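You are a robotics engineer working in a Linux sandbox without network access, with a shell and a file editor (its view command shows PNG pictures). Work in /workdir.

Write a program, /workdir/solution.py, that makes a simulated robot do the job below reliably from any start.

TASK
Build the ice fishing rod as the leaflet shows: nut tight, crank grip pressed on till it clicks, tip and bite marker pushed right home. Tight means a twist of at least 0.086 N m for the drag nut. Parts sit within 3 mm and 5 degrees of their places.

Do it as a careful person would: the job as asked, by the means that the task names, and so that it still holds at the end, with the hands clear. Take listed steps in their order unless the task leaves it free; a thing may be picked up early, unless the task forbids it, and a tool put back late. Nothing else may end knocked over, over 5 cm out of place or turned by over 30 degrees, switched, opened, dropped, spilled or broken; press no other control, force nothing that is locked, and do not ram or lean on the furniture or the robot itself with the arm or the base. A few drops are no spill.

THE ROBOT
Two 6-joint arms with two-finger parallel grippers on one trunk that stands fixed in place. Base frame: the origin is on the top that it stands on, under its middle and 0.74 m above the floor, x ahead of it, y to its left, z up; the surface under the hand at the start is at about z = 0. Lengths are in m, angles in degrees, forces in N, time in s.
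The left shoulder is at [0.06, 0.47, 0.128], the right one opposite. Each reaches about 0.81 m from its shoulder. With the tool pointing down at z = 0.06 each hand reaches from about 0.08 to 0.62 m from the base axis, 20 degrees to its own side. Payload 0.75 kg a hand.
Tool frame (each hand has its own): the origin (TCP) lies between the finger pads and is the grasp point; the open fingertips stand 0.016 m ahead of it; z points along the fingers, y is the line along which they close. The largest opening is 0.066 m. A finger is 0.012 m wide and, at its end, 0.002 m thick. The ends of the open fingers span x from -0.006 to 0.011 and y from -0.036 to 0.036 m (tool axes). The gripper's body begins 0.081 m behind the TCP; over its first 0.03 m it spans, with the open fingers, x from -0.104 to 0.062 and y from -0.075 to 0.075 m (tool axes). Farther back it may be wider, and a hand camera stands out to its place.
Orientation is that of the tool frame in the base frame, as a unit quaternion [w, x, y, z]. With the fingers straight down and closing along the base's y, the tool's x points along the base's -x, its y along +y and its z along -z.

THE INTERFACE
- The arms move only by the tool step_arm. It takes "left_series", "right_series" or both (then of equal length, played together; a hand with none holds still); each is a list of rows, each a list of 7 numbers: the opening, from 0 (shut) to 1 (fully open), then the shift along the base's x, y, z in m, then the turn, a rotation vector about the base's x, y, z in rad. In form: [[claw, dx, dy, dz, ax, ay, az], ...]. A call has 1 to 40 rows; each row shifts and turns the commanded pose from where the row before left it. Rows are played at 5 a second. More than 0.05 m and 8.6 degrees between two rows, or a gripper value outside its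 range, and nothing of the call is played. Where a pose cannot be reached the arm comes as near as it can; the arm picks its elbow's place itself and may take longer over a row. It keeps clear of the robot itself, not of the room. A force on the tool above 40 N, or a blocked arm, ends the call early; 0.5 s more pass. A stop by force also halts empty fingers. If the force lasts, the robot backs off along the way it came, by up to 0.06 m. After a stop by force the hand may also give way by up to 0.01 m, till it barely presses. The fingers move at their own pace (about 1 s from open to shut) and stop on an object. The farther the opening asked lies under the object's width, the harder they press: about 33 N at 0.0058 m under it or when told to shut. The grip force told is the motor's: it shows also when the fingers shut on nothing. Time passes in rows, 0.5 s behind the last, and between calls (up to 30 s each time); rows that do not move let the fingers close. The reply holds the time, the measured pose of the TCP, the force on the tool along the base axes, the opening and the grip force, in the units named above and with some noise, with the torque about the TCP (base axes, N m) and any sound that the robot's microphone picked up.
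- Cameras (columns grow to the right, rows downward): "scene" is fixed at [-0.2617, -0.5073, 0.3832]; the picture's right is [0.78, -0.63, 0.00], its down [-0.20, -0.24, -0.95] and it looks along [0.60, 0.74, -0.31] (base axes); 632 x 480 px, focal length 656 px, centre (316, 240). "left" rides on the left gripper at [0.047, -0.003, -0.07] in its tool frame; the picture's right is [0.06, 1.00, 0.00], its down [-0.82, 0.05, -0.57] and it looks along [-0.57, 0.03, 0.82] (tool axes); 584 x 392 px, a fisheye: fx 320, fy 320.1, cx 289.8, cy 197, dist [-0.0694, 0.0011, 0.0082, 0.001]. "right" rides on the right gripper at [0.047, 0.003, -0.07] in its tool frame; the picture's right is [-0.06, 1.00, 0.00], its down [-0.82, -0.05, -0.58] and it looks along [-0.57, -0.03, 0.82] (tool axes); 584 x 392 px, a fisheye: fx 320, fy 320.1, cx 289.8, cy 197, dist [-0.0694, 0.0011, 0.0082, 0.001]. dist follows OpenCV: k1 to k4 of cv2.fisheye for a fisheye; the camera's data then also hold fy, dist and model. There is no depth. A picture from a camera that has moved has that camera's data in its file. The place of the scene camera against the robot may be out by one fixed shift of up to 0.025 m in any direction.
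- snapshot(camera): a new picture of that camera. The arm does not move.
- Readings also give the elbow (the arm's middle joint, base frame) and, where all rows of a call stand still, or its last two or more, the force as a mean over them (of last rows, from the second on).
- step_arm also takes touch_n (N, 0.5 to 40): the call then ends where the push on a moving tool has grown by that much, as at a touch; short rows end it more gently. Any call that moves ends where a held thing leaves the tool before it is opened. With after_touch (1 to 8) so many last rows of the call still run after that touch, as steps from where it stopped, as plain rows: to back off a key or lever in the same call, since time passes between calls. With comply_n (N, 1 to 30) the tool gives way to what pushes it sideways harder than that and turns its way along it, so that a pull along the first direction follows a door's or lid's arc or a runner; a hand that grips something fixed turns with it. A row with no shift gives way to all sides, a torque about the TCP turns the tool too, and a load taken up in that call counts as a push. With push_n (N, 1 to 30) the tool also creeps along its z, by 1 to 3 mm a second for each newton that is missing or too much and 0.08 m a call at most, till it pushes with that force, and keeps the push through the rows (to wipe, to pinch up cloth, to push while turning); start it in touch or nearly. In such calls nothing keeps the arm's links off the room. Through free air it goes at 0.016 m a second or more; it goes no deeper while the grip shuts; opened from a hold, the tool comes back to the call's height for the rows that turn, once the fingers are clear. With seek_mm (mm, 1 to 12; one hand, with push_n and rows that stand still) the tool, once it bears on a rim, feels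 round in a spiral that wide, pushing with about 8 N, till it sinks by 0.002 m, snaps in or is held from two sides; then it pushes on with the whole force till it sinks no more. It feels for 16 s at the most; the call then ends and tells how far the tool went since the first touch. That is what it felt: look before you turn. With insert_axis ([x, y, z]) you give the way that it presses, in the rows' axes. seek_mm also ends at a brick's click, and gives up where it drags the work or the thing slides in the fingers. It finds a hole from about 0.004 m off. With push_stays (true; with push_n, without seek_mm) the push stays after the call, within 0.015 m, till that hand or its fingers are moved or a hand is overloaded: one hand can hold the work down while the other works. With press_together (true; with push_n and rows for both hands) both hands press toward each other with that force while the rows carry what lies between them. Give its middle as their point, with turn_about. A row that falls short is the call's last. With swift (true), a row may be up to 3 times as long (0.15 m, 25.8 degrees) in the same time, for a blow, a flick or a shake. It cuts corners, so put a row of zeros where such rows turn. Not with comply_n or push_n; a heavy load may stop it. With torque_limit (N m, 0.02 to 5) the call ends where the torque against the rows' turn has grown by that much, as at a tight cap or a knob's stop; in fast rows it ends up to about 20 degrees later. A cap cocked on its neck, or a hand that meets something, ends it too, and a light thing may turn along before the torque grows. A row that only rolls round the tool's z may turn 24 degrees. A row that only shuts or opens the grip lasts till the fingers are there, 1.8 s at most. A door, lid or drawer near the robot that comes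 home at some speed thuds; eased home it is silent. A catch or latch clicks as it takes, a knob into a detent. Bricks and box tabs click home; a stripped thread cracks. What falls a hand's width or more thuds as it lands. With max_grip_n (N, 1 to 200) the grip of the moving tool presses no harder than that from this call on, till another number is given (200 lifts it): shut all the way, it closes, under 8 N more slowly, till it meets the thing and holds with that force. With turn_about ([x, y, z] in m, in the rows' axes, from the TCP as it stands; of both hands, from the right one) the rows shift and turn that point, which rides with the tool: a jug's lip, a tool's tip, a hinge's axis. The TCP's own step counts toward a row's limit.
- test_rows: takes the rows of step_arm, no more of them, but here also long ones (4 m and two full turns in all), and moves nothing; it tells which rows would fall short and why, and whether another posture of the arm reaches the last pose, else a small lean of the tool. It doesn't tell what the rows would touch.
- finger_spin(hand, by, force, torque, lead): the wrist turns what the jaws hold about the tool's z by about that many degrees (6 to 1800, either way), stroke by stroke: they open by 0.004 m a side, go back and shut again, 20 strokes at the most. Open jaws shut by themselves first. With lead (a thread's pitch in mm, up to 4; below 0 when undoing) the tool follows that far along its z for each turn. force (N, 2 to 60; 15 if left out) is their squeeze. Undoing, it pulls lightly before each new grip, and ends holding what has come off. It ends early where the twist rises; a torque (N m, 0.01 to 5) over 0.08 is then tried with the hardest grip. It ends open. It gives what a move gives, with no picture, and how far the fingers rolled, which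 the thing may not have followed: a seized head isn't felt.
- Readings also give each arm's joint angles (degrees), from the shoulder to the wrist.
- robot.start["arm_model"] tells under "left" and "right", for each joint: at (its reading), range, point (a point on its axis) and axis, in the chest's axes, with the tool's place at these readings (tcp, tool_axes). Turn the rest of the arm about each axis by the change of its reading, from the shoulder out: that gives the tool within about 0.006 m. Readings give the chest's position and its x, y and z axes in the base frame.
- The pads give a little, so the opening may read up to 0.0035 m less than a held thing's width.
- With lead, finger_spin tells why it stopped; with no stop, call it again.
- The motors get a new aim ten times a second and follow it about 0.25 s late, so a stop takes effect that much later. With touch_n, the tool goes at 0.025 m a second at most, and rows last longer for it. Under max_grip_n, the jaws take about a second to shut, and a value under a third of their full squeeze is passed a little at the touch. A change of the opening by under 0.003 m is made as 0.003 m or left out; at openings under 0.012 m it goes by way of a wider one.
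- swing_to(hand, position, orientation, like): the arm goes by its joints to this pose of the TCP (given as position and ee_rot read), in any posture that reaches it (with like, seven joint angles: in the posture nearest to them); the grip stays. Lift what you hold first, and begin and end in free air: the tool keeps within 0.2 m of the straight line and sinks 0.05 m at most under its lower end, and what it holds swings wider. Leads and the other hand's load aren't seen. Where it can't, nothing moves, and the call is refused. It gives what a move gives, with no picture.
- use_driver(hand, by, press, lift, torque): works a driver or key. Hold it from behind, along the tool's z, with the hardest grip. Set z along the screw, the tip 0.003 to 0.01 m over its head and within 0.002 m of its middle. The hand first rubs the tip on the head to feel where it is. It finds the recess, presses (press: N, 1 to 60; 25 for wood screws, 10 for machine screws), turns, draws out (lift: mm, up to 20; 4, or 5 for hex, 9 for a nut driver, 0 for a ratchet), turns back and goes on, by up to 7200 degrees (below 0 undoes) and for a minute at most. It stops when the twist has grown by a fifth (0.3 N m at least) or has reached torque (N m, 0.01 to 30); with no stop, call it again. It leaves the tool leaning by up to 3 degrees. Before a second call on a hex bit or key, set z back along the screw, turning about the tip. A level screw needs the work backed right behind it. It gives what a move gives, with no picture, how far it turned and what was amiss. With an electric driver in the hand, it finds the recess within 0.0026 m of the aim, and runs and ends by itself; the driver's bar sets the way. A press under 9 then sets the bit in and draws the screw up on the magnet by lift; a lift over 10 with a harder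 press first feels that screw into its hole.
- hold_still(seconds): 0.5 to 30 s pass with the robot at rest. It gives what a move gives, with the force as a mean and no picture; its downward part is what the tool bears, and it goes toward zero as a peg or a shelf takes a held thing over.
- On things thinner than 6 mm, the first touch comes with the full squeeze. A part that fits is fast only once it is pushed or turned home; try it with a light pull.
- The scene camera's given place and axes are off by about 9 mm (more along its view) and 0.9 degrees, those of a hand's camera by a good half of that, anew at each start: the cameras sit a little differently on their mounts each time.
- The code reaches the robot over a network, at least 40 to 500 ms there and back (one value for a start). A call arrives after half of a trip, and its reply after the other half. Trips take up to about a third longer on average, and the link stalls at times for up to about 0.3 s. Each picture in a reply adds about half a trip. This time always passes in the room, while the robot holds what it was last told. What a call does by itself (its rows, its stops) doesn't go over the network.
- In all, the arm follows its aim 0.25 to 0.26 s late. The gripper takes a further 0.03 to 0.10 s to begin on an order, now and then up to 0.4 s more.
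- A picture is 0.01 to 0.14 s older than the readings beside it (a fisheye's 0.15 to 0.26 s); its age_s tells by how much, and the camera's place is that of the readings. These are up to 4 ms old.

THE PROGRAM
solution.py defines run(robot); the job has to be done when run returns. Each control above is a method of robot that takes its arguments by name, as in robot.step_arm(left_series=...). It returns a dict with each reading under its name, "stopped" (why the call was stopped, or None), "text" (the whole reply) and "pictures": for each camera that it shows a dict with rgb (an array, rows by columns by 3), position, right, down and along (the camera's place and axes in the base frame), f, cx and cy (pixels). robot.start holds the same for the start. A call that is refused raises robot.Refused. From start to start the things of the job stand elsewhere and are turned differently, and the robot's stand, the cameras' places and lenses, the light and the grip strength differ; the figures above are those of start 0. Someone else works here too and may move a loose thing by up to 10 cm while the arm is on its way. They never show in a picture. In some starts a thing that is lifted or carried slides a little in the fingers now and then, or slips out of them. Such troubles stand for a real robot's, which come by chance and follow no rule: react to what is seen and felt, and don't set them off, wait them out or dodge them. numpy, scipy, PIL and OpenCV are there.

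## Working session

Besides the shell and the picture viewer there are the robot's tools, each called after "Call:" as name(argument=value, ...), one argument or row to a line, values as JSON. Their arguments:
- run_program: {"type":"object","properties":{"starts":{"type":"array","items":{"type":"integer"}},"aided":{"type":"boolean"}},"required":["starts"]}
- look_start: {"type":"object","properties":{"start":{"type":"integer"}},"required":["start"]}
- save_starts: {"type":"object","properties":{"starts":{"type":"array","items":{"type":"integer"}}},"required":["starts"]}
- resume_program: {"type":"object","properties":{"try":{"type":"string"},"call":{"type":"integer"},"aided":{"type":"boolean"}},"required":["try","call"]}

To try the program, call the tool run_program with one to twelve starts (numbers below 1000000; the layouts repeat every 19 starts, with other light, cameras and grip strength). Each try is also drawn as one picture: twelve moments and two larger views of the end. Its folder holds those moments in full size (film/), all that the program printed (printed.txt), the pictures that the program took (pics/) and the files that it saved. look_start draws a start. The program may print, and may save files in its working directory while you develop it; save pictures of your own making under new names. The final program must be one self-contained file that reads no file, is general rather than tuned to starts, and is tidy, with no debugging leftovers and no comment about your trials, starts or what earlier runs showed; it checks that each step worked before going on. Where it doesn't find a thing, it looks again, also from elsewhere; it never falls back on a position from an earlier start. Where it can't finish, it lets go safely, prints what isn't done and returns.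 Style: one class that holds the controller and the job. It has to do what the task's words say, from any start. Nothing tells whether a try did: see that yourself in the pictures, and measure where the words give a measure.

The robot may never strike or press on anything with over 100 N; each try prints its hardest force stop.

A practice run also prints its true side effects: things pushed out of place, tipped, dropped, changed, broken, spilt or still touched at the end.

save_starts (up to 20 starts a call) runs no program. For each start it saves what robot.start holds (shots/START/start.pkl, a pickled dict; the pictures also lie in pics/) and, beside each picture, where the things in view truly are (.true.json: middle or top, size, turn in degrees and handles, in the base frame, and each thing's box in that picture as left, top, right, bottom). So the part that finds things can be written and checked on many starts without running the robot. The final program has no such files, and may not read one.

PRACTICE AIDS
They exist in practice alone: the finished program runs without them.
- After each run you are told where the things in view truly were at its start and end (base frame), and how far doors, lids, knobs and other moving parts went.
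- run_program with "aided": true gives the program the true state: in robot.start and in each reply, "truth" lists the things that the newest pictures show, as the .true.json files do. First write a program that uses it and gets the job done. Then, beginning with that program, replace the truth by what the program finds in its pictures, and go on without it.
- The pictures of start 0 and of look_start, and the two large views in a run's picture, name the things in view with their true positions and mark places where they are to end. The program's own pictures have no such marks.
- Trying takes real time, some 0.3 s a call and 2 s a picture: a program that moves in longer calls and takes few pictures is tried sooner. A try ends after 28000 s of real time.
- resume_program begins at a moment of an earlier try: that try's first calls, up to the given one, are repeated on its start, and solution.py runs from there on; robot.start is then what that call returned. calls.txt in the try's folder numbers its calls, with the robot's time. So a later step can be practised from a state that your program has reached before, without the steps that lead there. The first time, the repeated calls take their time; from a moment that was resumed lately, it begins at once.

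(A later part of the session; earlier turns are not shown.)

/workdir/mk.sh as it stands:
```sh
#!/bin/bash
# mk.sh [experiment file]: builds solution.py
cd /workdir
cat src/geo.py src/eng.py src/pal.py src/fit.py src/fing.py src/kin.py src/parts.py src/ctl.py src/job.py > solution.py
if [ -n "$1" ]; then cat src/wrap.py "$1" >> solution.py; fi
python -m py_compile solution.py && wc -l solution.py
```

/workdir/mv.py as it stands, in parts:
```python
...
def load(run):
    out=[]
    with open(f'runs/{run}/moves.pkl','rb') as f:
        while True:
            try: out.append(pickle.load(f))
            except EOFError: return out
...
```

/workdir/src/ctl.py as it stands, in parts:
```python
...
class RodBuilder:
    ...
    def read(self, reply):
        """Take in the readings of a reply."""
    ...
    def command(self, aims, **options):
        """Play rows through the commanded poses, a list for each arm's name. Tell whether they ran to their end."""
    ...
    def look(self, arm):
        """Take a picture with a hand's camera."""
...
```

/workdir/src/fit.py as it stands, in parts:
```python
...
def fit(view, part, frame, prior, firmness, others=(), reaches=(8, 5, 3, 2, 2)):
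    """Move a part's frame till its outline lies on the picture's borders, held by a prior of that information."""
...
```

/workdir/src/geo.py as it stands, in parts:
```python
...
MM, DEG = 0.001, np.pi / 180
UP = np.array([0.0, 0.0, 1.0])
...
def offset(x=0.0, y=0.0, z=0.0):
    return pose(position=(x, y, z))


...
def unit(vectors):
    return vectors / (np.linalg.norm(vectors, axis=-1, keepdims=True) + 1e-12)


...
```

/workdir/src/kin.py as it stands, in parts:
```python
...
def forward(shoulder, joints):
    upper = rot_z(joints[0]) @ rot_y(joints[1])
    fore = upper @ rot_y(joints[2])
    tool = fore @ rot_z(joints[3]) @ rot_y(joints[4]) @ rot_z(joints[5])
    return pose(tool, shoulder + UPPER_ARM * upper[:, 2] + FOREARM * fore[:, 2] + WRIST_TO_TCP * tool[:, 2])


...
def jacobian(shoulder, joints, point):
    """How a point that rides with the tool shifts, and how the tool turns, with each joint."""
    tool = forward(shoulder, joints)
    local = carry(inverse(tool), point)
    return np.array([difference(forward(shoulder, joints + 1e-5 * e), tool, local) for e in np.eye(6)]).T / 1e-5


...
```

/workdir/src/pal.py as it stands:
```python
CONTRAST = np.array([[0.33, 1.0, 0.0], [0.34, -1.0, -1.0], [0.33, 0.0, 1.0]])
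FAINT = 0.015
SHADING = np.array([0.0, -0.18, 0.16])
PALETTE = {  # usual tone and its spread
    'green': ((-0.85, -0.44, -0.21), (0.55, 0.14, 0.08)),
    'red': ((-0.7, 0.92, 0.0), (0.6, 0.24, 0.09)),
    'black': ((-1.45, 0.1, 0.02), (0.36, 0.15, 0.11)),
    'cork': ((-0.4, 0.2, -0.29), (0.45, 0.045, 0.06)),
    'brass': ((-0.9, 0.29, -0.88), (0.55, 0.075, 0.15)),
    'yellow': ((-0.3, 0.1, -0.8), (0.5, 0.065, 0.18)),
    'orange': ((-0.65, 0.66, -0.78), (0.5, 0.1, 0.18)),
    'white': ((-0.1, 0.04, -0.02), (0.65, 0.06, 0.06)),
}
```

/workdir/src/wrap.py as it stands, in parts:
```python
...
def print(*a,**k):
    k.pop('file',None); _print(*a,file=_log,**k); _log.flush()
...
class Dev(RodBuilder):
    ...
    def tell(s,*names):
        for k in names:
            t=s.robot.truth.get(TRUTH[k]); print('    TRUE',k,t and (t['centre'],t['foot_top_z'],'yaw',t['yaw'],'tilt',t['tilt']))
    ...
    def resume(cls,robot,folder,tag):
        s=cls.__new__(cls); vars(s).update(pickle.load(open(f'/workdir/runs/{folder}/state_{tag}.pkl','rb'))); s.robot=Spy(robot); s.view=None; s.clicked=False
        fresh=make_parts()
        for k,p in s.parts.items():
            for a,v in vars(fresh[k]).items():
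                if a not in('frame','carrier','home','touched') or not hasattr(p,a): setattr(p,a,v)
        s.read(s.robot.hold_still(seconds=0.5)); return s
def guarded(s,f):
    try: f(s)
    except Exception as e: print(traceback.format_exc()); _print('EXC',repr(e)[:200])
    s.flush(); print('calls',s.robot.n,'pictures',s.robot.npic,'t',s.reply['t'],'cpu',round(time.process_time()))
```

```bash
cd /workdir && cat runs/025_start6/log.txt
```

```text
0 F [-9.5, -13.2, 0.0] L [-0.3, 0.6, -0.4] ax -1.2 0.2 R at [312.7 -86.1  25.5] L at [308.1 145.7  21.6] gap 231.9
1 F [-10.1, -14.2, -0.7] L [0.3, 1.7, -0.3] ax -1.1 2.1 R at [313.7 -84.4  25.3] L at [308.6 146.   21.6] gap 230.4
push 0 True F [-2.4, -3.4, -2.4] L [-1.2, 1.8, -0.2] ax -0.2 0.2 R at [314.  -84.6  25.3] L at [308.9 145.9  21.9] gap 230.5
push 5 True F [0.4, -9.0, -2.2] L [-2.3, 8.5, 0.3] ax 9.3 5.6 R at [314.  -84.7  25.3] L at [309.  145.8  22. ] gap 230.5
push 10 True F [-2.3, -16.8, -0.9] L [-3.9, 14.9, 0.1] ax 12.9 10.1 R at [314.  -84.7  25.4] L at [308.8 145.8  22. ] gap 230.5
push 14 True F [-4.3, -24.8, -2.1] L [-4.8, 19.8, -1.5] ax 17.8 13.9 R at [313.9 -84.7  25.4] L at [309.8 145.7  22.1] gap 230.4
push 18 True F [-7.6, -35.0, -4.8] L [-5.3, 27.0, 0.5] ax 22.8 20.6 R at [314.2 -84.8  25.6] L at [310.4 145.7  22.7] gap 230.5
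push 22 True F [-8.3, -38.6, -4.0] L [-5.5, 32.2, -0.2] ax 25.2 25.7 R at [313.6 -84.3  25.9] L at [310.6 145.2  22.9] gap 229.5
  [10] step_arm !! stopped in row 1 (right hand): the force on the tool passed its limit at 40 N (the readings are from after the stop); the commanded pose is now the measured one ['stops so far: 1, the hardest at 40 N', 'stopped in row 1 (right hand): the force on the tool passed its limit at 40 N (the readings are from after the stop); the commanded pose is now the measured one']
push 25 False F [0.5, 1.6, -1.5] L [2.1, -0.4, 0.0] ax -0.8 2.4 R at [314.9 -82.1  27.1] L at [310.5 144.5  23.6] gap 226.6
  [11] step_arm !! stopped in row 2 (right hand): the force on the tool passed its limit at 40 N (the readings are from after the stop); the commanded pose is now the measured one ['stops so far: 2, the hardest at 40 N', 'stopped in row 2 (right hand): the force on the tool passed its limit at 40 N (the readings are from after the stop); the commanded pose is now the measured one']
push 28 False F [-2.6, -3.2, -1.9] L [0.7, -0.9, -0.4] ax -0.8 0.0 R at [313.9 -81.5  27.4] L at [311.5 144.2  23.9] gap 225.7
  [12] step_arm !! stopped in row 2 (right hand): the force on the tool passed its limit at 40 N (the readings are from after the stop); the commanded pose is now the measured one ['stops so far: 3, the hardest at 40 N', 'stopped in row 2 (right hand): the force on the tool passed its limit at 40 N (the readings are from after the stop); the commanded pose is now the measured one']
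push 31 False F [-0.4, 0.8, -1.8] L [2.3, -1.7, 0.9] ax -1.4 1.3 R at [313.5 -79.5  27.7] L at [313.3 143.   25.1] gap 222.5
  [13] step_arm !! stopped in row 2 (right hand): the force on the tool passed its limit at 40 N (the readings are from after the stop); the commanded pose is now the measured one ['stops so far: 4, the hardest at 40 N', 'stopped in row 2 (right hand): the force on the tool passed its limit at 40 N (the readings are from after the stop); the commanded pose is now the measured one']
push 34 False F [-0.7, 0.2, -0.5] L [3.0, -1.8, 0.7] ax -1.2 2.1 R at [313.  -78.3  29. ] L at [314.8 141.6  26.2] gap 220.0
  [14] step_arm !! stopped in row 2 (left hand): the force on the tool passed its limit at 40 N (the readings are from after the stop); the commanded pose is now the measured one ['stops so far: 5, the hardest at 40 N', 'stopped in row 2 (left hand): the force on the tool passed its limit at 40 N (the readings are from after the stop); the commanded pose is now the measured one']
push 34 False F [-1.0, -1.6, -1.4] L [2.7, -2.0, 0.6] ax 0.0 1.5 R at [312.6 -75.   30.1] L at [316.7 139.4  28.2] gap 214.4
  [15] step_arm !! None ['stops so far: 5, the hardest at 40 N']
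push 20 True F [0.5, -28.0, 0.3] L [-3.0, 26.4, -1.5] ax 28.0 23.1 R at [312.5 -74.6  30.4] L at [317.7 139.3  28.1] gap 214.0
  [16] step_arm !! None ['stops so far: 5, the hardest at 40 N']
push 0 True F [2.0, 2.5, -0.8] L [-2.0, 0.9, -0.3] ax 0.6 -1.7 R at [312.9 -74.5  30.3] L at [318.2 140.4  28.3] gap 215.0
  [17] hold_still !! None ['stops so far: 5, the hardest at 40 N']
    TRUE tip ([0.31, -0.132, 0.02], [0.01, 0.029], 'yaw', -92.0, 'tilt', 22)
    TRUE handle ([0.316, 0.055, 0.027], [0.005, 0.049], 'yaw', -92.0, 'tilt', 2)
  [19] step_arm !! None ['stops so far: 5, the hardest at 40 N']
pull 2 True F [5.0, 6.6, 2.0] L [2.8, -3.9, 1.1] ax 1.1 -0.4 R at [314.4 -75.6  29.9] L at [319.9 142.   28.4] gap 217.7
  [20] step_arm !! None ['stops so far: 5, the hardest at 40 N']
pull 4 True F [1.6, 3.0, -0.1] L [-1.1, 2.5, 0.1] ax -0.5 1.2 R at [316.7 -79.2  29.5] L at [320.7 147.5  26.2] gap 226.7
  [21] hold_still !! None ['stops so far: 5, the hardest at 40 N']
    TRUE tip ([0.314, -0.137, 0.02], [0.01, 0.029], 'yaw', -92.0, 'tilt', 22)
    TRUE handle ([0.319, 0.062, 0.025], [0.003, 0.047], 'yaw', -91.0, 'tilt', 2)
calls 22 pictures 2 t 722.6 cpu 1
```

```bash
cd /workdir && ls pics | head -50; ls runs/002_start1 runs/003_start0 runs/002_start1/pics runs/003_start0/pics | head -80
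```

```text
runs/002_start1:
pics

runs/002_start1/pics:
000_left.json
000_left.png
000_right.json
000_right.png
000_scene.json
000_scene.png

runs/003_start0:
calls.txt
film
film.png
pics
printed.txt
snap00_left.pkl
snap01_left.pkl
snap02_left.pkl
snap03_left.pkl
snap04_left.pkl
snap05_left.pkl
snap06_left.pkl
snap07_left.pkl
snap08_left.pkl
snap09_left.pkl
snap10_left.pkl
snap11_right.pkl
snap12_scene.pkl
solution.py

runs/003_start0/pics:
000_left.json
000_left.png
000_right.json
000_right.png
000_scene.json
000_scene.png
003_left.json
003_left.png
006_left.json
006_left.png
008_left.json
008_left.png
010_left.json
010_left.png
012_left.json
012_left.png
015_left.json
015_left.png
020_left.json
020_left.png
024_left.json
024_left.png
029_left.json
029_left.png
034_left.json
034_left.png
039_left.json
039_left.png
044_right.json
044_right.png
045_scene.json
045_scene.png
```

View /workdir/runs/025_start6/film.png

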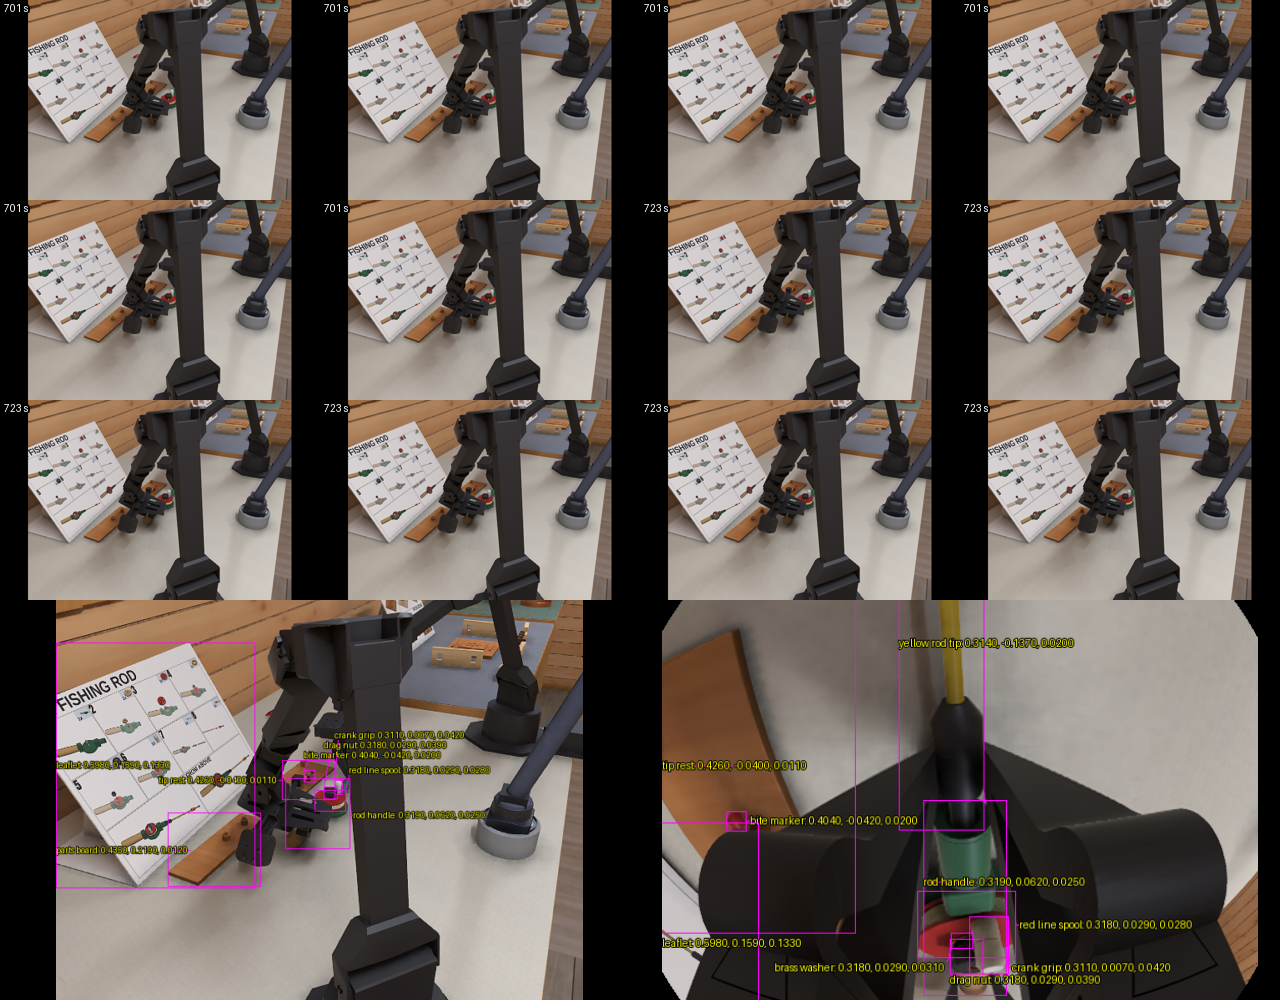

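```bash
cd /workdir && python - <<'E'
import cv2,glob,numpy as np
fs=sorted(glob.glob('runs/003_start0/pics/*.png'))
ims=[cv2.resize(cv2.imread(f),(390,262)) for f in fs]
for i,f in zip(ims,fs): cv2.putText(i,f[-13:],(3,14),0,0.5,(0,255,255))
while len(ims)%4: ims.append(ims[0]*0)
cv2.imwrite('/tmp/a.png',np.vstack([np.hstack(ims[i:i+4]) for i in range(0,len(ims),4)]))
E
```

```text
(no output)
```

View /tmp/a.png

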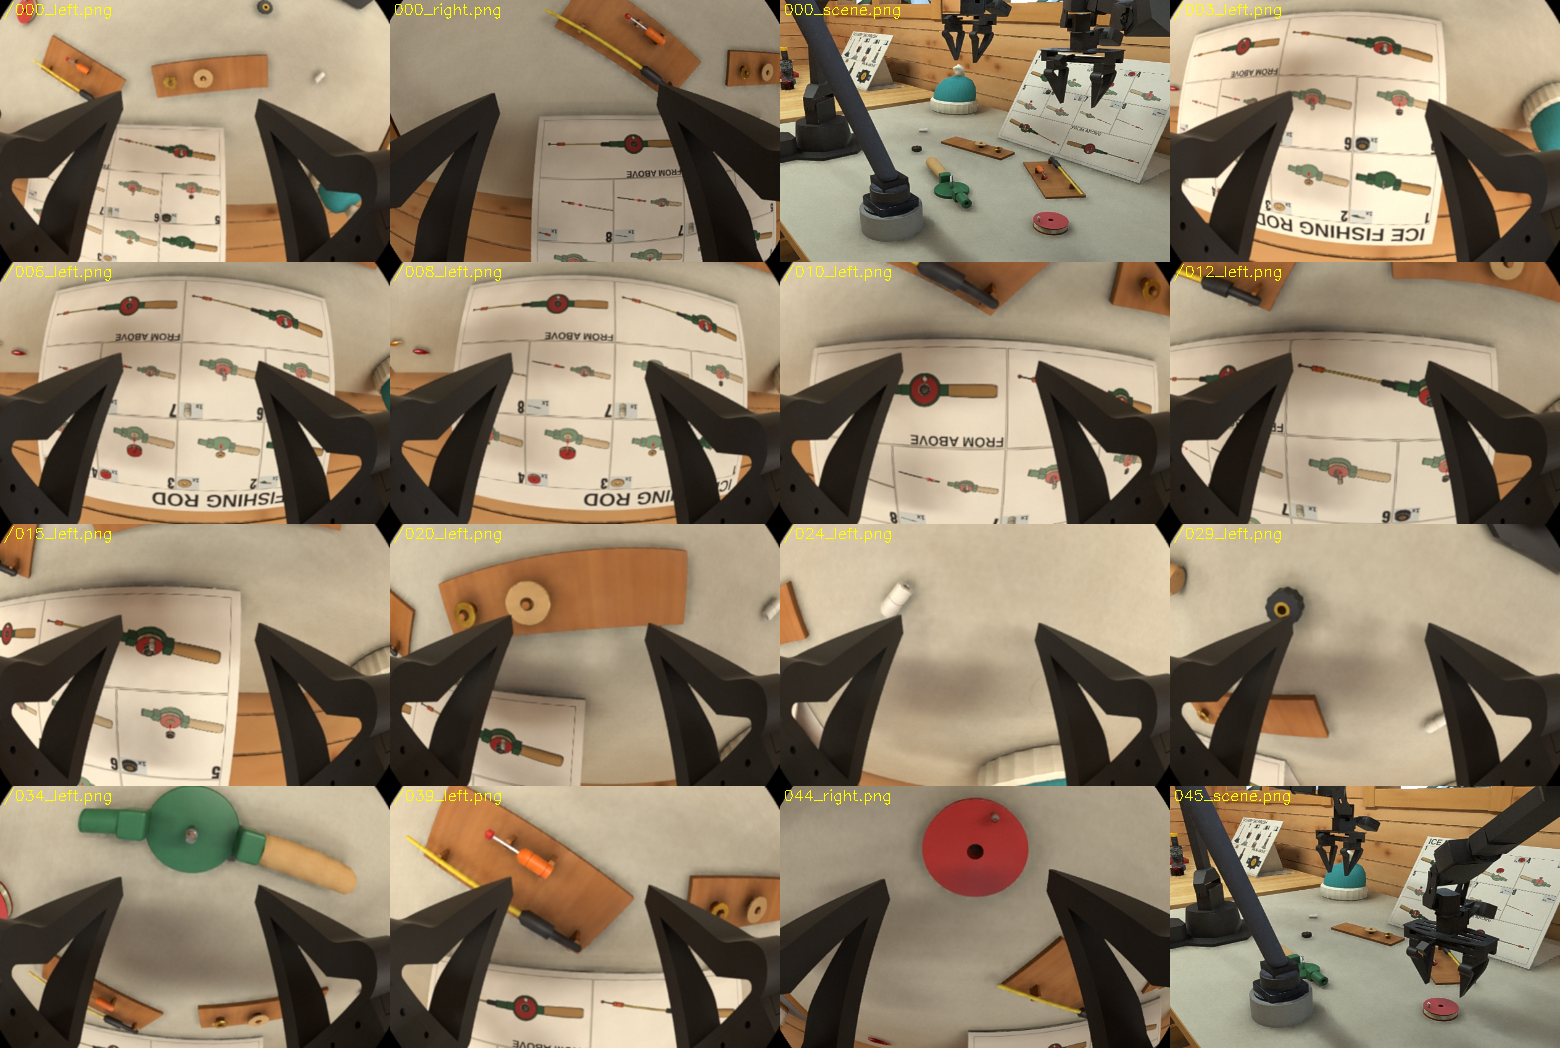

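```bash
cd /workdir && python - <<'E'
import cv2,numpy as np
def c(f,b,k):
    i=cv2.imread('runs/003_start0/pics/'+f); i=i[b[1]:b[3],b[0]:b[2]]; return cv2.resize(i,None,fx=k,fy=k,interpolation=cv2.INTER_CUBIC)[::-1,::-1]
a=c('006_left.png',(80,35,280,95),7); b=c('000_right.png',(220,185,420,245),7); d=c('012_left.png',(190,130,390,230),7)
cv2.imwrite('/tmp/a.png',np.vstack([a,b,d]))
E
```

```text
(no output)
```

View /tmp/a.png

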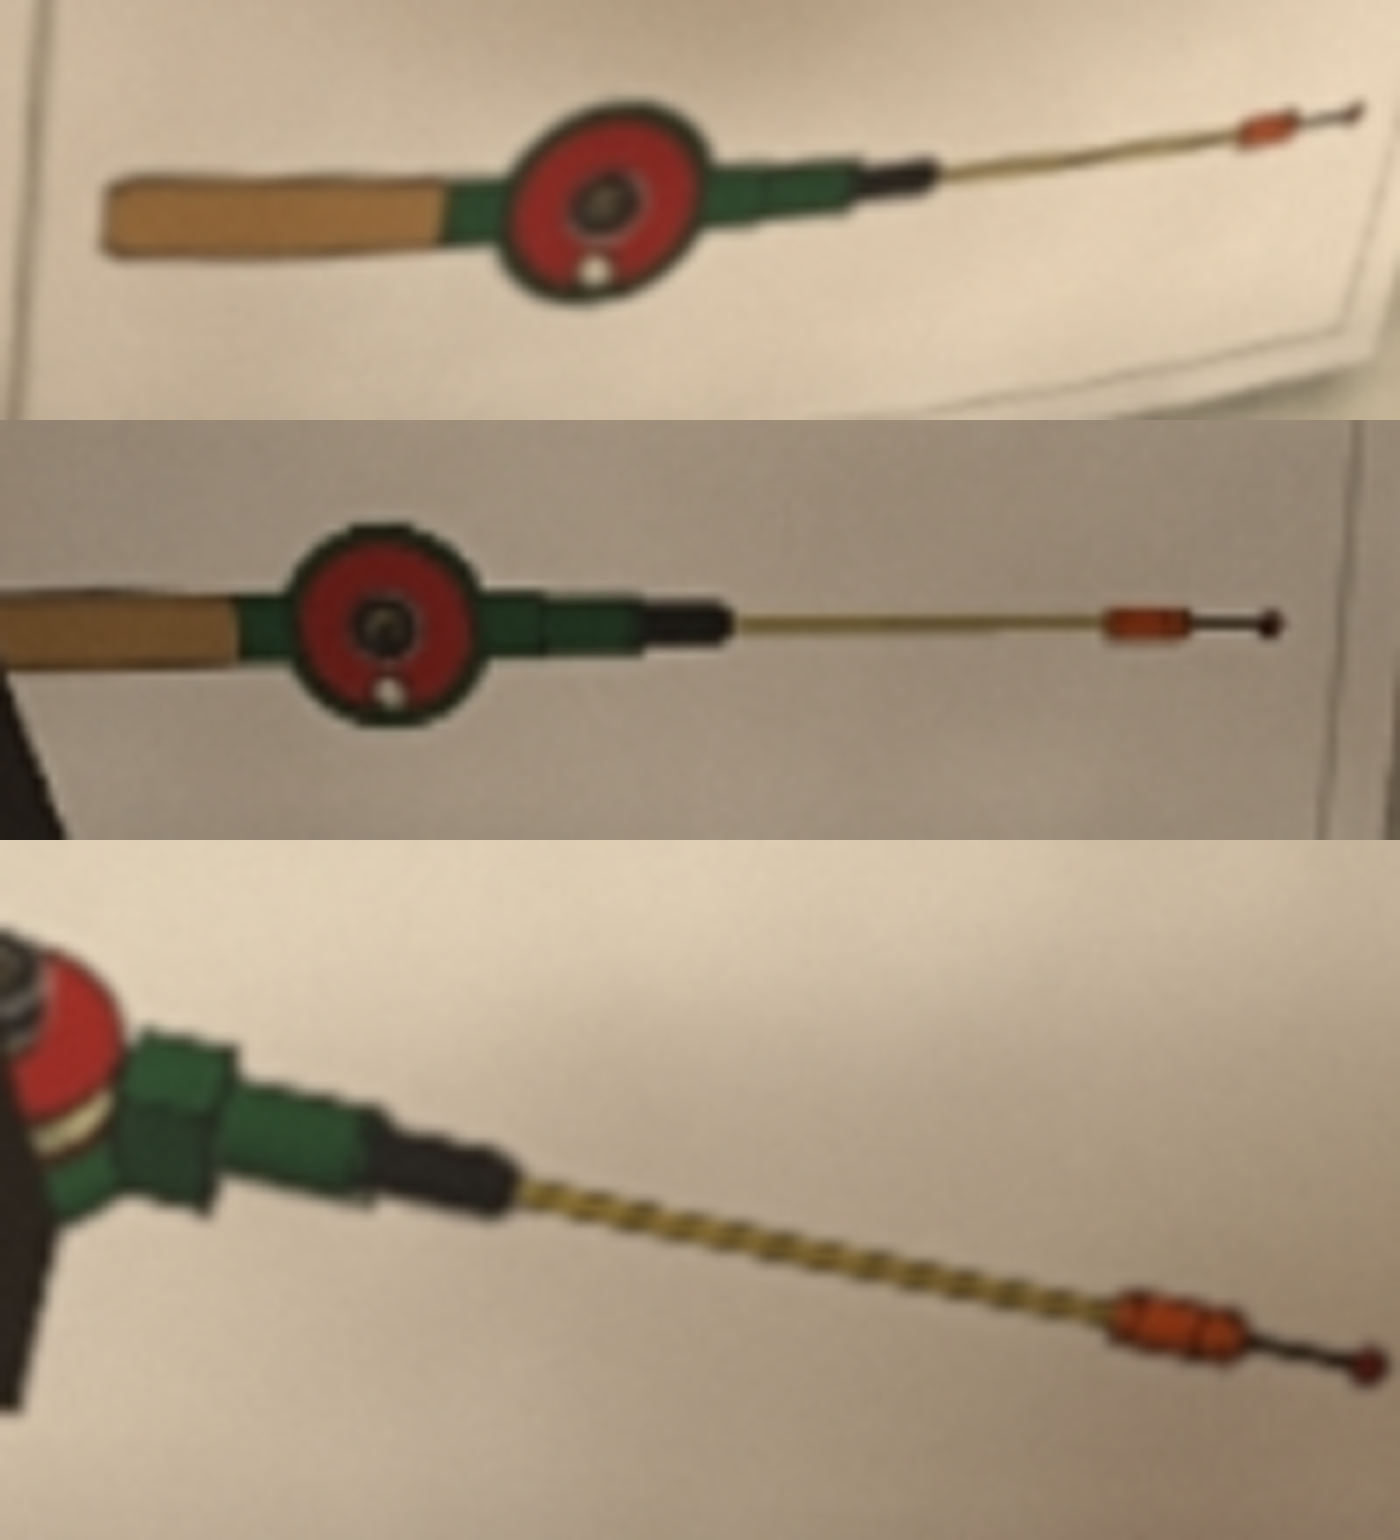

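```bash
cd /workdir && python - <<'E'
import pickle,glob
for r in ('018_start2','018_start5','018_start6','018_start1','018_start0'):
    out=[];last=None
    for f in sorted(glob.glob(f'runs/{r}/p*.pkl')):
        s=pickle.load(open(f,'rb')); t=s['truth']
        if 'red line spool' in t and 'rod handle' in t:
            v=(round((t['red line spool']['yaw']-t['rod handle']['yaw']+180)%360-180), t.get('drag nut',{}).get('foot_top_z',[None])[0])
            if v!=last: out.append(f"p{s['n']}:{v}"); last=v
    print(r,' '.join(out))
E
grep -n "twist\|checkpoint" runs/018_start5/log.txt | tail -22
```

```text
018_start2 p1:(-143, 0.008) p13:(-144, 0.008) p14:(-121, 0.008) p21:(-123, 0.008) p26:(-160, 0.008) p27:(-159, 0.008) p39:(-159, 0.04) p40:(-159, 0.054) p41:(-159, 0.043) p42:(-159, 0.033) p46:(-157, 0.032) p47:(-157, 0.031) p49:(-156, 0.03) p50:(-155, 0.03) p51:(-155, 0.029) p52:(-155, 0.028) p53:(-155, 0.027)
018_start5 p1:(169, 0.008) p8:(-180, 0.008) p15:(179, 0.008) p20:(-180, 0.008) p21:(179, 0.008) p22:(-180, 0.008) p33:(-180, 0.038) p34:(-180, 0.054) p35:(-180, 0.043) p36:(179, 0.033) p40:(179, 0.032) p41:(-180, 0.032) p42:(-179, 0.031) p43:(-179, 0.03) p44:(-179, 0.029) p45:(-179, 0.028) p47:(-179, 0.027)
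018_start6 p1:(-69, 0.0) p7:(-68, 0.0) p8:(-67, 0.0) p20:(-70, 0.0) p35:(-70, 0.03) p36:(-70, 0.052) p37:(-70, 0.044) p38:(-70, 0.033) p42:(-65, 0.032) p43:(-63, 0.031) p45:(-63, 0.03) p46:(-63, 0.029) p47:(-63, 0.028) p48:(-15, 0.028) p49:(-15, 0.027)
018_start1 p1:(-89, 0.0) p9:(-71, 0.0) p16:(-77, 0.0)
018_start0 p1:(-95, 0.0) p8:(-114, 0.0) p20:(-51, 0.0) p22:(-50, 0.0)
19:== checkpoint survey call 10 t 12.3 zero L [ 0.2 -0.2 -0.3 -1.9  1.1  1.4] R [0. 0. 0. 0. 0. 0.]
28:== checkpoint handle call 36 t 43.4 zero L [ 0.3  0.2 -0.5 -1.9  1.9  1.5] R [0. 0. 0. 0. 0. 0.]
45:== checkpoint cork call 96 t 105.5 zero L [ 0.3  0.2 -0.6 -1.9  2.   1.5] R [0. 0. 0. 0. 0. 0.]
60:== checkpoint spool call 160 t 164.2 zero L [ 0.3  0.2 -0.5 -1.9  2.   1.4] R [0. 0. 0. 0. 0. 0.]
75:== checkpoint brass call 214 t 217.4 zero L [ 0.3  0.3 -0.7 -1.8  2.1  1.4] R [0. 0. 0. 0. 0. 0.]
76:== checkpoint centred call 214 t 217.4 zero L [ 0.3  0.3 -0.7 -1.8  2.1  1.4] R [0. 0. 0. 0. 0. 0.]
92:== checkpoint nuton call 264 t 269.0 zero L [ 0.3  0.3 -0.7 -1.8  2.1  1.4] R [0. 0. 0. 0. 0. 0.]
128:    twist 0.173 [ 0.   0.   0.  -0.   0.   0.1  0. ] 26.36872085618308
129:    twist 0.197 [ 0.   0.   0.  -0.   0.   0.1  0. ] 30.031197635457346
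135:== checkpoint tight call 380 t 526.4 zero L [ 0.6  0.2 -0.6 -1.8  1.9  1.4] R [ 1.6 -0.   0.1 -3.  -0.6  0.6]
148:== checkpoint pin call 392 t 571.4 zero L [ 0.7  0.2 -0.5 -1.8  1.9  1.4] R [ 1.6 -0.1  0.2 -2.9 -0.9  0.5]
```

```bash
cd /workdir && grep -v "track\|jaws" runs/023_start6/log.txt | cut -c1-230 | tail -42; python - <<'E'
import pickle,numpy as np
exec(open('src/geo.py').read()); exec(open('src/kin.py').read())
np.set_printoptions(suppress=True,precision=1)
f=open('runs/023_start6/moves.pkl','rb'); M=[]
try:
    while 1: M.append(pickle.load(f))
except EOFError: pass
sh=np.array([0.06,-0.47,0.128])
for m in M:
    if m['arm']=='right' and 48<m['n']<75:
        p=forward(sh,m['told'])[:3,3]; r=unit((p-sh)*(1,1,0)); t=np.cross(UP,r)
        print(m['n'],p/MM,m['w'][:3],'tang',round(m['w'][:3]@t,1),'rad',round(m['w'][:3]@r,1),'leadJ1',round(m['lead'][0]/DEG,2))
E
```

```text
    before grip tip [ 3.  -0.7 10. ]
    TRUE tip ([0.447, -0.055, 0.05], [0.042, 0.059], 'yaw', -94.0, 'tilt', 10)
[ 51.4  61.3  32.4  -3.7  74.2 -34.7]
== checkpoint held call 34 t 672.5 zero L [ 2.2 -0.3 -0.4 -6.4  1.3  0.2] R [ 1.5  0.   0.6 -4.1 -1.2 -0.1]
    TRUE tip ([0.311, -0.174, 0.016], [0.007, 0.025], 'yaw', -90.0, 'tilt', 21)
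    TRUE handle ([0.31, 0.048, 0.02], [0.0, 0.041], 'yaw', -89.0, 'tilt', 0)
at [-0.6 -0.1 33.4] ax [ 0.4 -0.4] F [9.6, 11.1, -3.9] L [-1.1, 1.6, 0.8] R at [ 312.1 -121.2   26. ] L at [308.1 145.5  21.5] gap 266.8
== checkpoint before call 51 t 687.4 zero L [ 2.2 -0.3 -0.5 -6.4  1.3  0.2] R [ 1.6  0.   0.6 -4.2 -1.2 -0.1]
left 0.3192119294021831 at [0.  0.4 0.3] ax [0.1 0. ] F [-9.2, -11.7, -0.4] L [-0.2, 0.9, -0.1] R at [312.4 -88.1  25.5] L at [307.7 145.4  21.5] gap 233.5
    TRUE tip ([0.312, -0.14, 0.015], [0.006, 0.025], 'yaw', -89.0, 'tilt', 21)
    TRUE handle ([0.31, 0.048, 0.021], [0.0, 0.042], 'yaw', -89.0, 'tilt', 0)
== checkpoint in call 67 t 700.9 zero L [ 2.2 -0.3 -0.5 -6.4  1.3  0.2] R [ 1.5  0.   0.6 -4.2 -1.2 -0.1]
0 at [ 0.1  0.6 -2.4] ax [ 0.4 -0.1] F [-10.1, -13.2, 0.0] L [0.2, 1.2, -0.3] R at [312.4 -85.   25.3] L at [307.9 145.4  21.5] gap 230.5
1 at [ 0.7  2.2 -3.6] ax [0.2 0.1] F [-10.8, -16.2, -0.6] L [0.5, 2.5, 0.8] R at [314.1 -83.7  24.9] L at [309.  146.5  21.5] gap 230.4
2 at [ 0.9  2.9 -3.9] ax [0. 0.] F [-9.8, -19.5, -0.6] L [1.3, 4.8, -1.0] R at [314.7 -83.4  24.8] L at [309.5 146.9  21.6] gap 230.4
3 at [ 1.1  3.4 -4.3] ax [-0.1  0. ] F [-12.1, -22.7, 0.8] L [-0.1, 4.0, -0.6] R at [315.2 -83.   24.7] L at [309.8 147.3  21.4] gap 230.4
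    TRUE tip ([0.315, -0.136, 0.015], [0.005, 0.024], 'yaw', -89.0, 'tilt', 20)
    TRUE handle ([0.312, 0.05, 0.02], [0.0, 0.041], 'yaw', -89.0, 'tilt', 0)
4 at [ 2.1  0.9 -4.2] ax [-0.3 -0.3] F [-12.8, -24.4, 3.5] L [1.6, 5.2, 0.8] R at [315.9 -82.6  24.1] L at [310.4 147.8  21.3] gap 230.4
5 at [ 2.6  1.2 -4.5] ax [-0.7 -0.2] F [-13.7, -29.1, 4.4] L [0.1, 5.9, 2.8] R at [316.3 -82.2  23.8] L at [310.6 147.9  21.3] gap 230.1
6 at [ 2.8  1.6 -4.8] ax [-0.9 -0.3] F [-13.9, -31.9, 5.3] L [0.8, 7.8, 2.7] R at [316.6 -81.8  23.8] L at [310.8 148.1  21.3] gap 230.0
  [77] step_arm !! stopped in row 1 (right hand): the force on the tool passed its limit at 40 N (the readings are from after the stop); the commanded pose is now the measured one ['stops so far: 1, the hardest at 40 N', 'stopped 
7 at [ 3.3  2.6 -5.1] ax [-1.3 -0.2] F [-2.1, -2.7, -0.4] L [2.2, 0.4, 1.3] R at [317.7 -81.4  23.6] L at [311.  148.5  21.4] gap 230.0
  [78] hold_still !! None ['stops so far: 1, the hardest at 40 N']
    TRUE tip ([0.318, -0.135, 0.014], [0.005, 0.023], 'yaw', -89.0, 'tilt', 20)
    TRUE handle ([0.314, 0.051, 0.02], [0.0, 0.041], 'yaw', -89.0, 'tilt', 0)
calls 79 pictures 11 t 711.1 cpu 2
49 [ 312.8 -119.4   31.8] [10.4 10.7 -3.3] tang -2.2 rad 14.8 leadJ1 0.27
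52 [ 312.7 -117.3   31.2] [ -9.3 -11.   -0.7] tang 1.2 rad -14.4 leadJ1 0.26
53 [ 313.2 -114.9   31.1] [ -9.2 -11.9  -0.1] tang 0.6 rad -15.0 leadJ1 0.24
54 [ 313.8 -112.    31.3] [ -9.4 -11.9  -0.4] tang 0.8 rad -15.1 leadJ1 0.3
55 [ 312.6 -110.5   31. ] [ -9.5 -11.7  -0.6] tang 1.0 rad -15.0 leadJ1 0.34
56 [ 311.8 -109.4   30.5] [ -8.2 -11.   -0.1] tang 0.4 rad -13.7 leadJ1 0.33
57 [ 312.3 -106.6   30.9] [ -8.9 -11.9  -1.6] tang 0.5 rad -14.9 leadJ1 0.23
58 [ 312.7 -103.9   31.1] [ -8.2 -12.3  -0.6] tang -0.2 rad -14.8 leadJ1 0.25
59 [ 312.6 -100.8   31.1] [ -8.7 -11.5  -0.7] tang 0.7 rad -14.4 leadJ1 0.2
60 [312.2 -98.3  30.8] [ -8.5 -12.3  -0.9] tang 0.1 rad -15.0 leadJ1 0.18
61 [312.4 -96.6  30.9] [-10.6 -12.1  -1.2] tang 2.0 rad -16.0 leadJ1 0.25
62 [312.7 -94.7  31.1] [ -9.6 -12.9  -0.6] tang 0.8 rad -16.1 leadJ1 0.23
63 [312.8 -92.1  31.3] [ -9.  -12.5  -0.8] tang 0.5 rad -15.4 leadJ1 0.19
64 [312.7 -89.6  31.4] [ -9.  -11.6  -0.4] tang 1.1 rad -14.6 leadJ1 0.39
65 [313.  -86.7  31.3] [ -9.2 -11.7  -0.4] tang 1.2 rad -14.8 leadJ1 0.33
68 [313.1 -83.5  31.3] [-10.1 -13.2   0. ] tang 1.2 rad -16.6 leadJ1 0.22
69 [314.7 -82.3  30.9] [-10.8 -16.2  -0.6] tang 0.1 rad -19.5 leadJ1 0.4
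70 [315.3 -82.   30.8] [ -9.8 -19.5  -0.6] tang -2.5 rad -21.7 leadJ1 0.59
71 [315.8 -81.6  30.7] [-12.1 -22.7   0.8] tang -2.4 rad -25.6 leadJ1 0.76
74 [316.6 -81.2  30.5] [-12.8 -24.4   3.5] tang -2.8 rad -27.4 leadJ1 0.98
```

```bash
cd /workdir && python - <<'E'
import pickle,numpy as np
exec(open('src/geo.py').read()); exec(open('src/eng.py').read()); exec(open('src/pal.py').read());exec(open('src/fit.py').read()); exec(open('src/kin.py').read())
np.set_printoptions(suppress=True,precision=2,linewidth=200)
def load(r):
    f=open(f'runs/{r}/moves.pkl','rb'); M=[]
    try:
        while 1: M.append(pickle.load(f))
    except EOFError: return M
for r in ('025_start6','024_start6'):
  for name,y in (('right',-0.47),('left',0.47)):
    sh=np.array([0.06,y,0.128]); X=[];Y=[]
    for m in load(r):
        if m['arm']==name and m['ok']:
            p=forward(sh,m['told'])[:3,3]; J=jacobian(sh,m['told'],p); X.append(m['lead']); Y.append(-J.T@m['w'])
            if r=='025_start6' and name=='right': print(m['n'],m['lead']/DEG,Y[-1],m['w'])
    X=np.array(X);Y=np.array(Y)
    print(r,name,[np.polyfit(X[:,j],Y[:,j],1).round(1).tolist() for j in range(6)])
E
```

```text
2 [ 0.24 -0.44  1.88  0.63 -3.88  0.3 ] [-0.4  -1.67 -5.6   0.42 -3.32  0.06] [ -9.5  -13.2    0.    -0.04   0.11   0.08]
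3 [ 0.37 -0.53  1.99  0.62 -3.93  0.43] [-0.29 -1.76 -5.82  0.44 -3.2   0.04] [-10.1  -14.2   -0.7    0.23  -0.1   -0.01]
4 [ 0.12 -1.58  2.34  0.68 -3.79 -0.23] [ 0.03 -1.25 -1.8   0.19 -0.55 -0.04] [-2.4  -3.4  -2.4   0.18 -0.19 -0.09]
5 [ 0.77 -1.81  2.04  1.17 -4.41  0.21] [ 2.4  -2.12 -3.34  1.14 -1.68 -0.04] [ 0.4  -9.   -2.2  -0.29  0.35  0.05]
6 [ 1.22 -1.88  1.55  2.23 -4.63  0.14] [ 3.32 -2.44 -5.79  1.81 -3.31 -0.05] [ -2.3  -16.8   -0.9   -0.5    0.36   0.07]
7 [ 1.78 -2.06  1.28  2.55 -5.07  0.04] [ 4.69 -3.55 -8.49  2.33 -4.56 -0.14] [ -4.3  -24.8   -2.1   -0.24   0.42  -0.04]
8 [ 2.24 -2.21  1.08  3.33 -5.51 -0.06] [  6.03  -5.29 -12.14   3.52  -5.98  -0.04] [ -7.6  -35.    -4.8   -0.06  -0.12  -0.05]
9 [ 2.62 -2.32  0.76  3.8  -5.85 -0.06] [  6.4   -5.99 -13.78   4.06  -7.36   0.06] [ -8.3  -38.6   -4.    -0.73   0.26   0.2 ]
15 [ 2.26 -0.66 -1.34  3.09 -1.85 -0.3 ] [ 7.25 -2.75 -8.04  3.4  -4.7  -0.16] [  0.5  -28.     0.3   -0.72   0.56   0.05]
16 [ 0.02 -0.01 -0.03 -0.    0.15  0.05] [ 0.26  0.09  1.01 -0.1   0.81 -0.06] [ 2.    2.5  -0.8   0.15 -0.09 -0.1 ]
19 [ 0.    0.01  0.15 -0.32  0.16  0.32] [ 0.3   1.53  3.15 -0.33  1.48 -0.05] [ 5.    6.6   2.   -0.1   0.14 -0.01]
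20 [-0.13  0.14  0.27 -0.11 -0.06  0.03] [-0.07  0.48  1.3  -0.19  0.88 -0.03] [ 1.6   3.   -0.1   0.16 -0.15 -0.08]
025_start6 right [[160.6, -0.2], [112.0, 0.1], [-26.1, -4.5], [62.0, -0.2], [59.5, 0.7], [8.4, -0.0]]
025_start6 left [[150.5, 0.5], [58.1, 0.0], [298.5, 0.8], [51.4, -1.1], [197.9, 0.4], [6.7, -0.0]]
024_start6 right [[73.5, 0.1], [-118.1, -2.2], [490.0, -22.3], [113.4, -1.2], [245.6, 16.3], [2.6, 0.0]]
024_start6 left [[96.1, -0.7], [-67.1, -1.2], [355.6, 2.6], [62.3, -1.9], [563.8, 0.5], [3.4, 0.2]]
```

```bash
cd /workdir && cat > exp/e13.py <<'E'
K=np.array([150,300,400,60,180,16])
def tang(s,a,way):
    r=unit((a.frame[:3,3]-a.shoulder)*(1,1,0)); t=np.cross(UP,r); return np.dot(s.reply[a.name+'_force'],t)/np.dot(way,t)
def rel(s,way): return f"F {s.reply['right_force']} L {s.reply['left_force']} ax {-tang(s,s.right,way):.1f} {tang(s,s.left,way):.1f} R at {s.right.frame[:3,3]/MM} L at {s.left.frame[:3,3]/MM} gap {gap(s):.1f}"
def gap(s): return np.linalg.norm((s.left.frame-s.right.frame)[:3,3])/MM
def exert(s,force):
    aims={}
    for arm,f in ((s.right,force),(s.left,-force)):
        slopes=jacobian(arm.shoulder,arm.told,forward(arm.shoulder,arm.told)[:3,3])[:3]
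        aims[arm.name]=[forward(arm.shoulder,arm.told+arm.lead+slopes.T@(f+s.reply[arm.name+'_force'])/K)]
    ok=s.command(aims); s.read(s.robot.hold_still(seconds=0.5)); return ok
def job(s):
    arm=s.right; h,tip=s.handle,s.parts['tip']; way=-h.frame[:3,0]
    for k in range(2): s.command({'right':[offset(*(way*2*MM))@arm.aim]}); print(k,rel(s,way))
    for top in ((4,),(6,12,16,20,20)):
        for f in (0,*top,5,0):
            ok=exert(s,f*way); print('push',f,ok,rel(s,way))
        s.look(arm); s.tell('tip','handle')
        g=gap(s)
        for f in range(1,20):
            ok=exert(s,-f*way); print('pull',f,ok,rel(s,way))
            if gap(s)>g+2.5: break
        s.look(arm); s.tell('tip','handle')
        for f in range(0,9):
            ok=exert(s,f*way); print('back',f,ok,rel(s,way))
def run(robot): guarded(Dev.resume(robot,'023_start6','in'),job)
E
./mk.sh exp/e13.py
```

```text
1531 solution.py
```

Call:
resume_program(
  try="023_start6",
  call=485,
  aided=true,
)

```text
start 6: the program ran to its end; ended at 793 s after 93 calls; force stops 0; side effects: jig handle is still touched; jig tip is still touched; picture: runs/026_start6/film.png
truly, at the start (base frame, m): rod handle middle [0.215, 0.297, 0.02], turned -87.0 degrees; cork washer middle [0.435, 0.204, 0.02], turned -92.0 degrees; red line spool middle [0.216, 0.033, 0.012], turned -156.0 degrees; brass washer middle [0.433, 0.149, 0.019], turned -92.0 degrees; yellow rod tip middle [0.447, -0.056, 0.02], turned -94.0 degrees; bite marker middle [0.404, -0.042, 0.02], turned -94.0 degrees; drag nut middle [0.309, 0.257, 0.007], turned 119.0 degrees; crank grip middle [0.373, 0.342, 0.006], turned 108.0 degrees; ice fishing lure middle [0.63, -0.45, 0.006], turned -88.0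 degrees; ice fishing lure middle [0.67, -0.37, 0.006], turned -101.0 degrees; woolly hat middle [0.62, 0.598, 0.093], turned -75.0 degrees; parts board middle [0.435, 0.219, 0.012], turned -92.0 degrees; leaflet middle [0.598, 0.159, 0.133], turned -86.0 degrees; cloudberry jar middle [0.68, -0.77, 0.053], turned -127.0 degrees
truly, at the end (base frame, m): rod handle middle [0.296, 0.042, 0.022], turned -90.0 degrees; red line spool middle [0.296, 0.009, 0.024], turned -105.0 degrees; brass washer middle [0.296, 0.009, 0.027], turned 67.0 degrees; yellow rod tip middle [0.295, -0.144, 0.014], turned -90.0 degrees; bite marker middle [0.404, -0.042, 0.02], turned -94.0 degrees; drag nut middle [0.296, 0.009, 0.035], turned -4.0 degrees; crank grip middle [0.29, -0.013, 0.038], turned -102.0 degrees; tip rest middle [0.426, -0.04, 0.011], turned -94.0 degrees; parts board middle [0.435, 0.219, 0.012], turned -92.0 degrees; leaflet middle [0.598, 0.159, 0.133], turned -86.0 degrees
```

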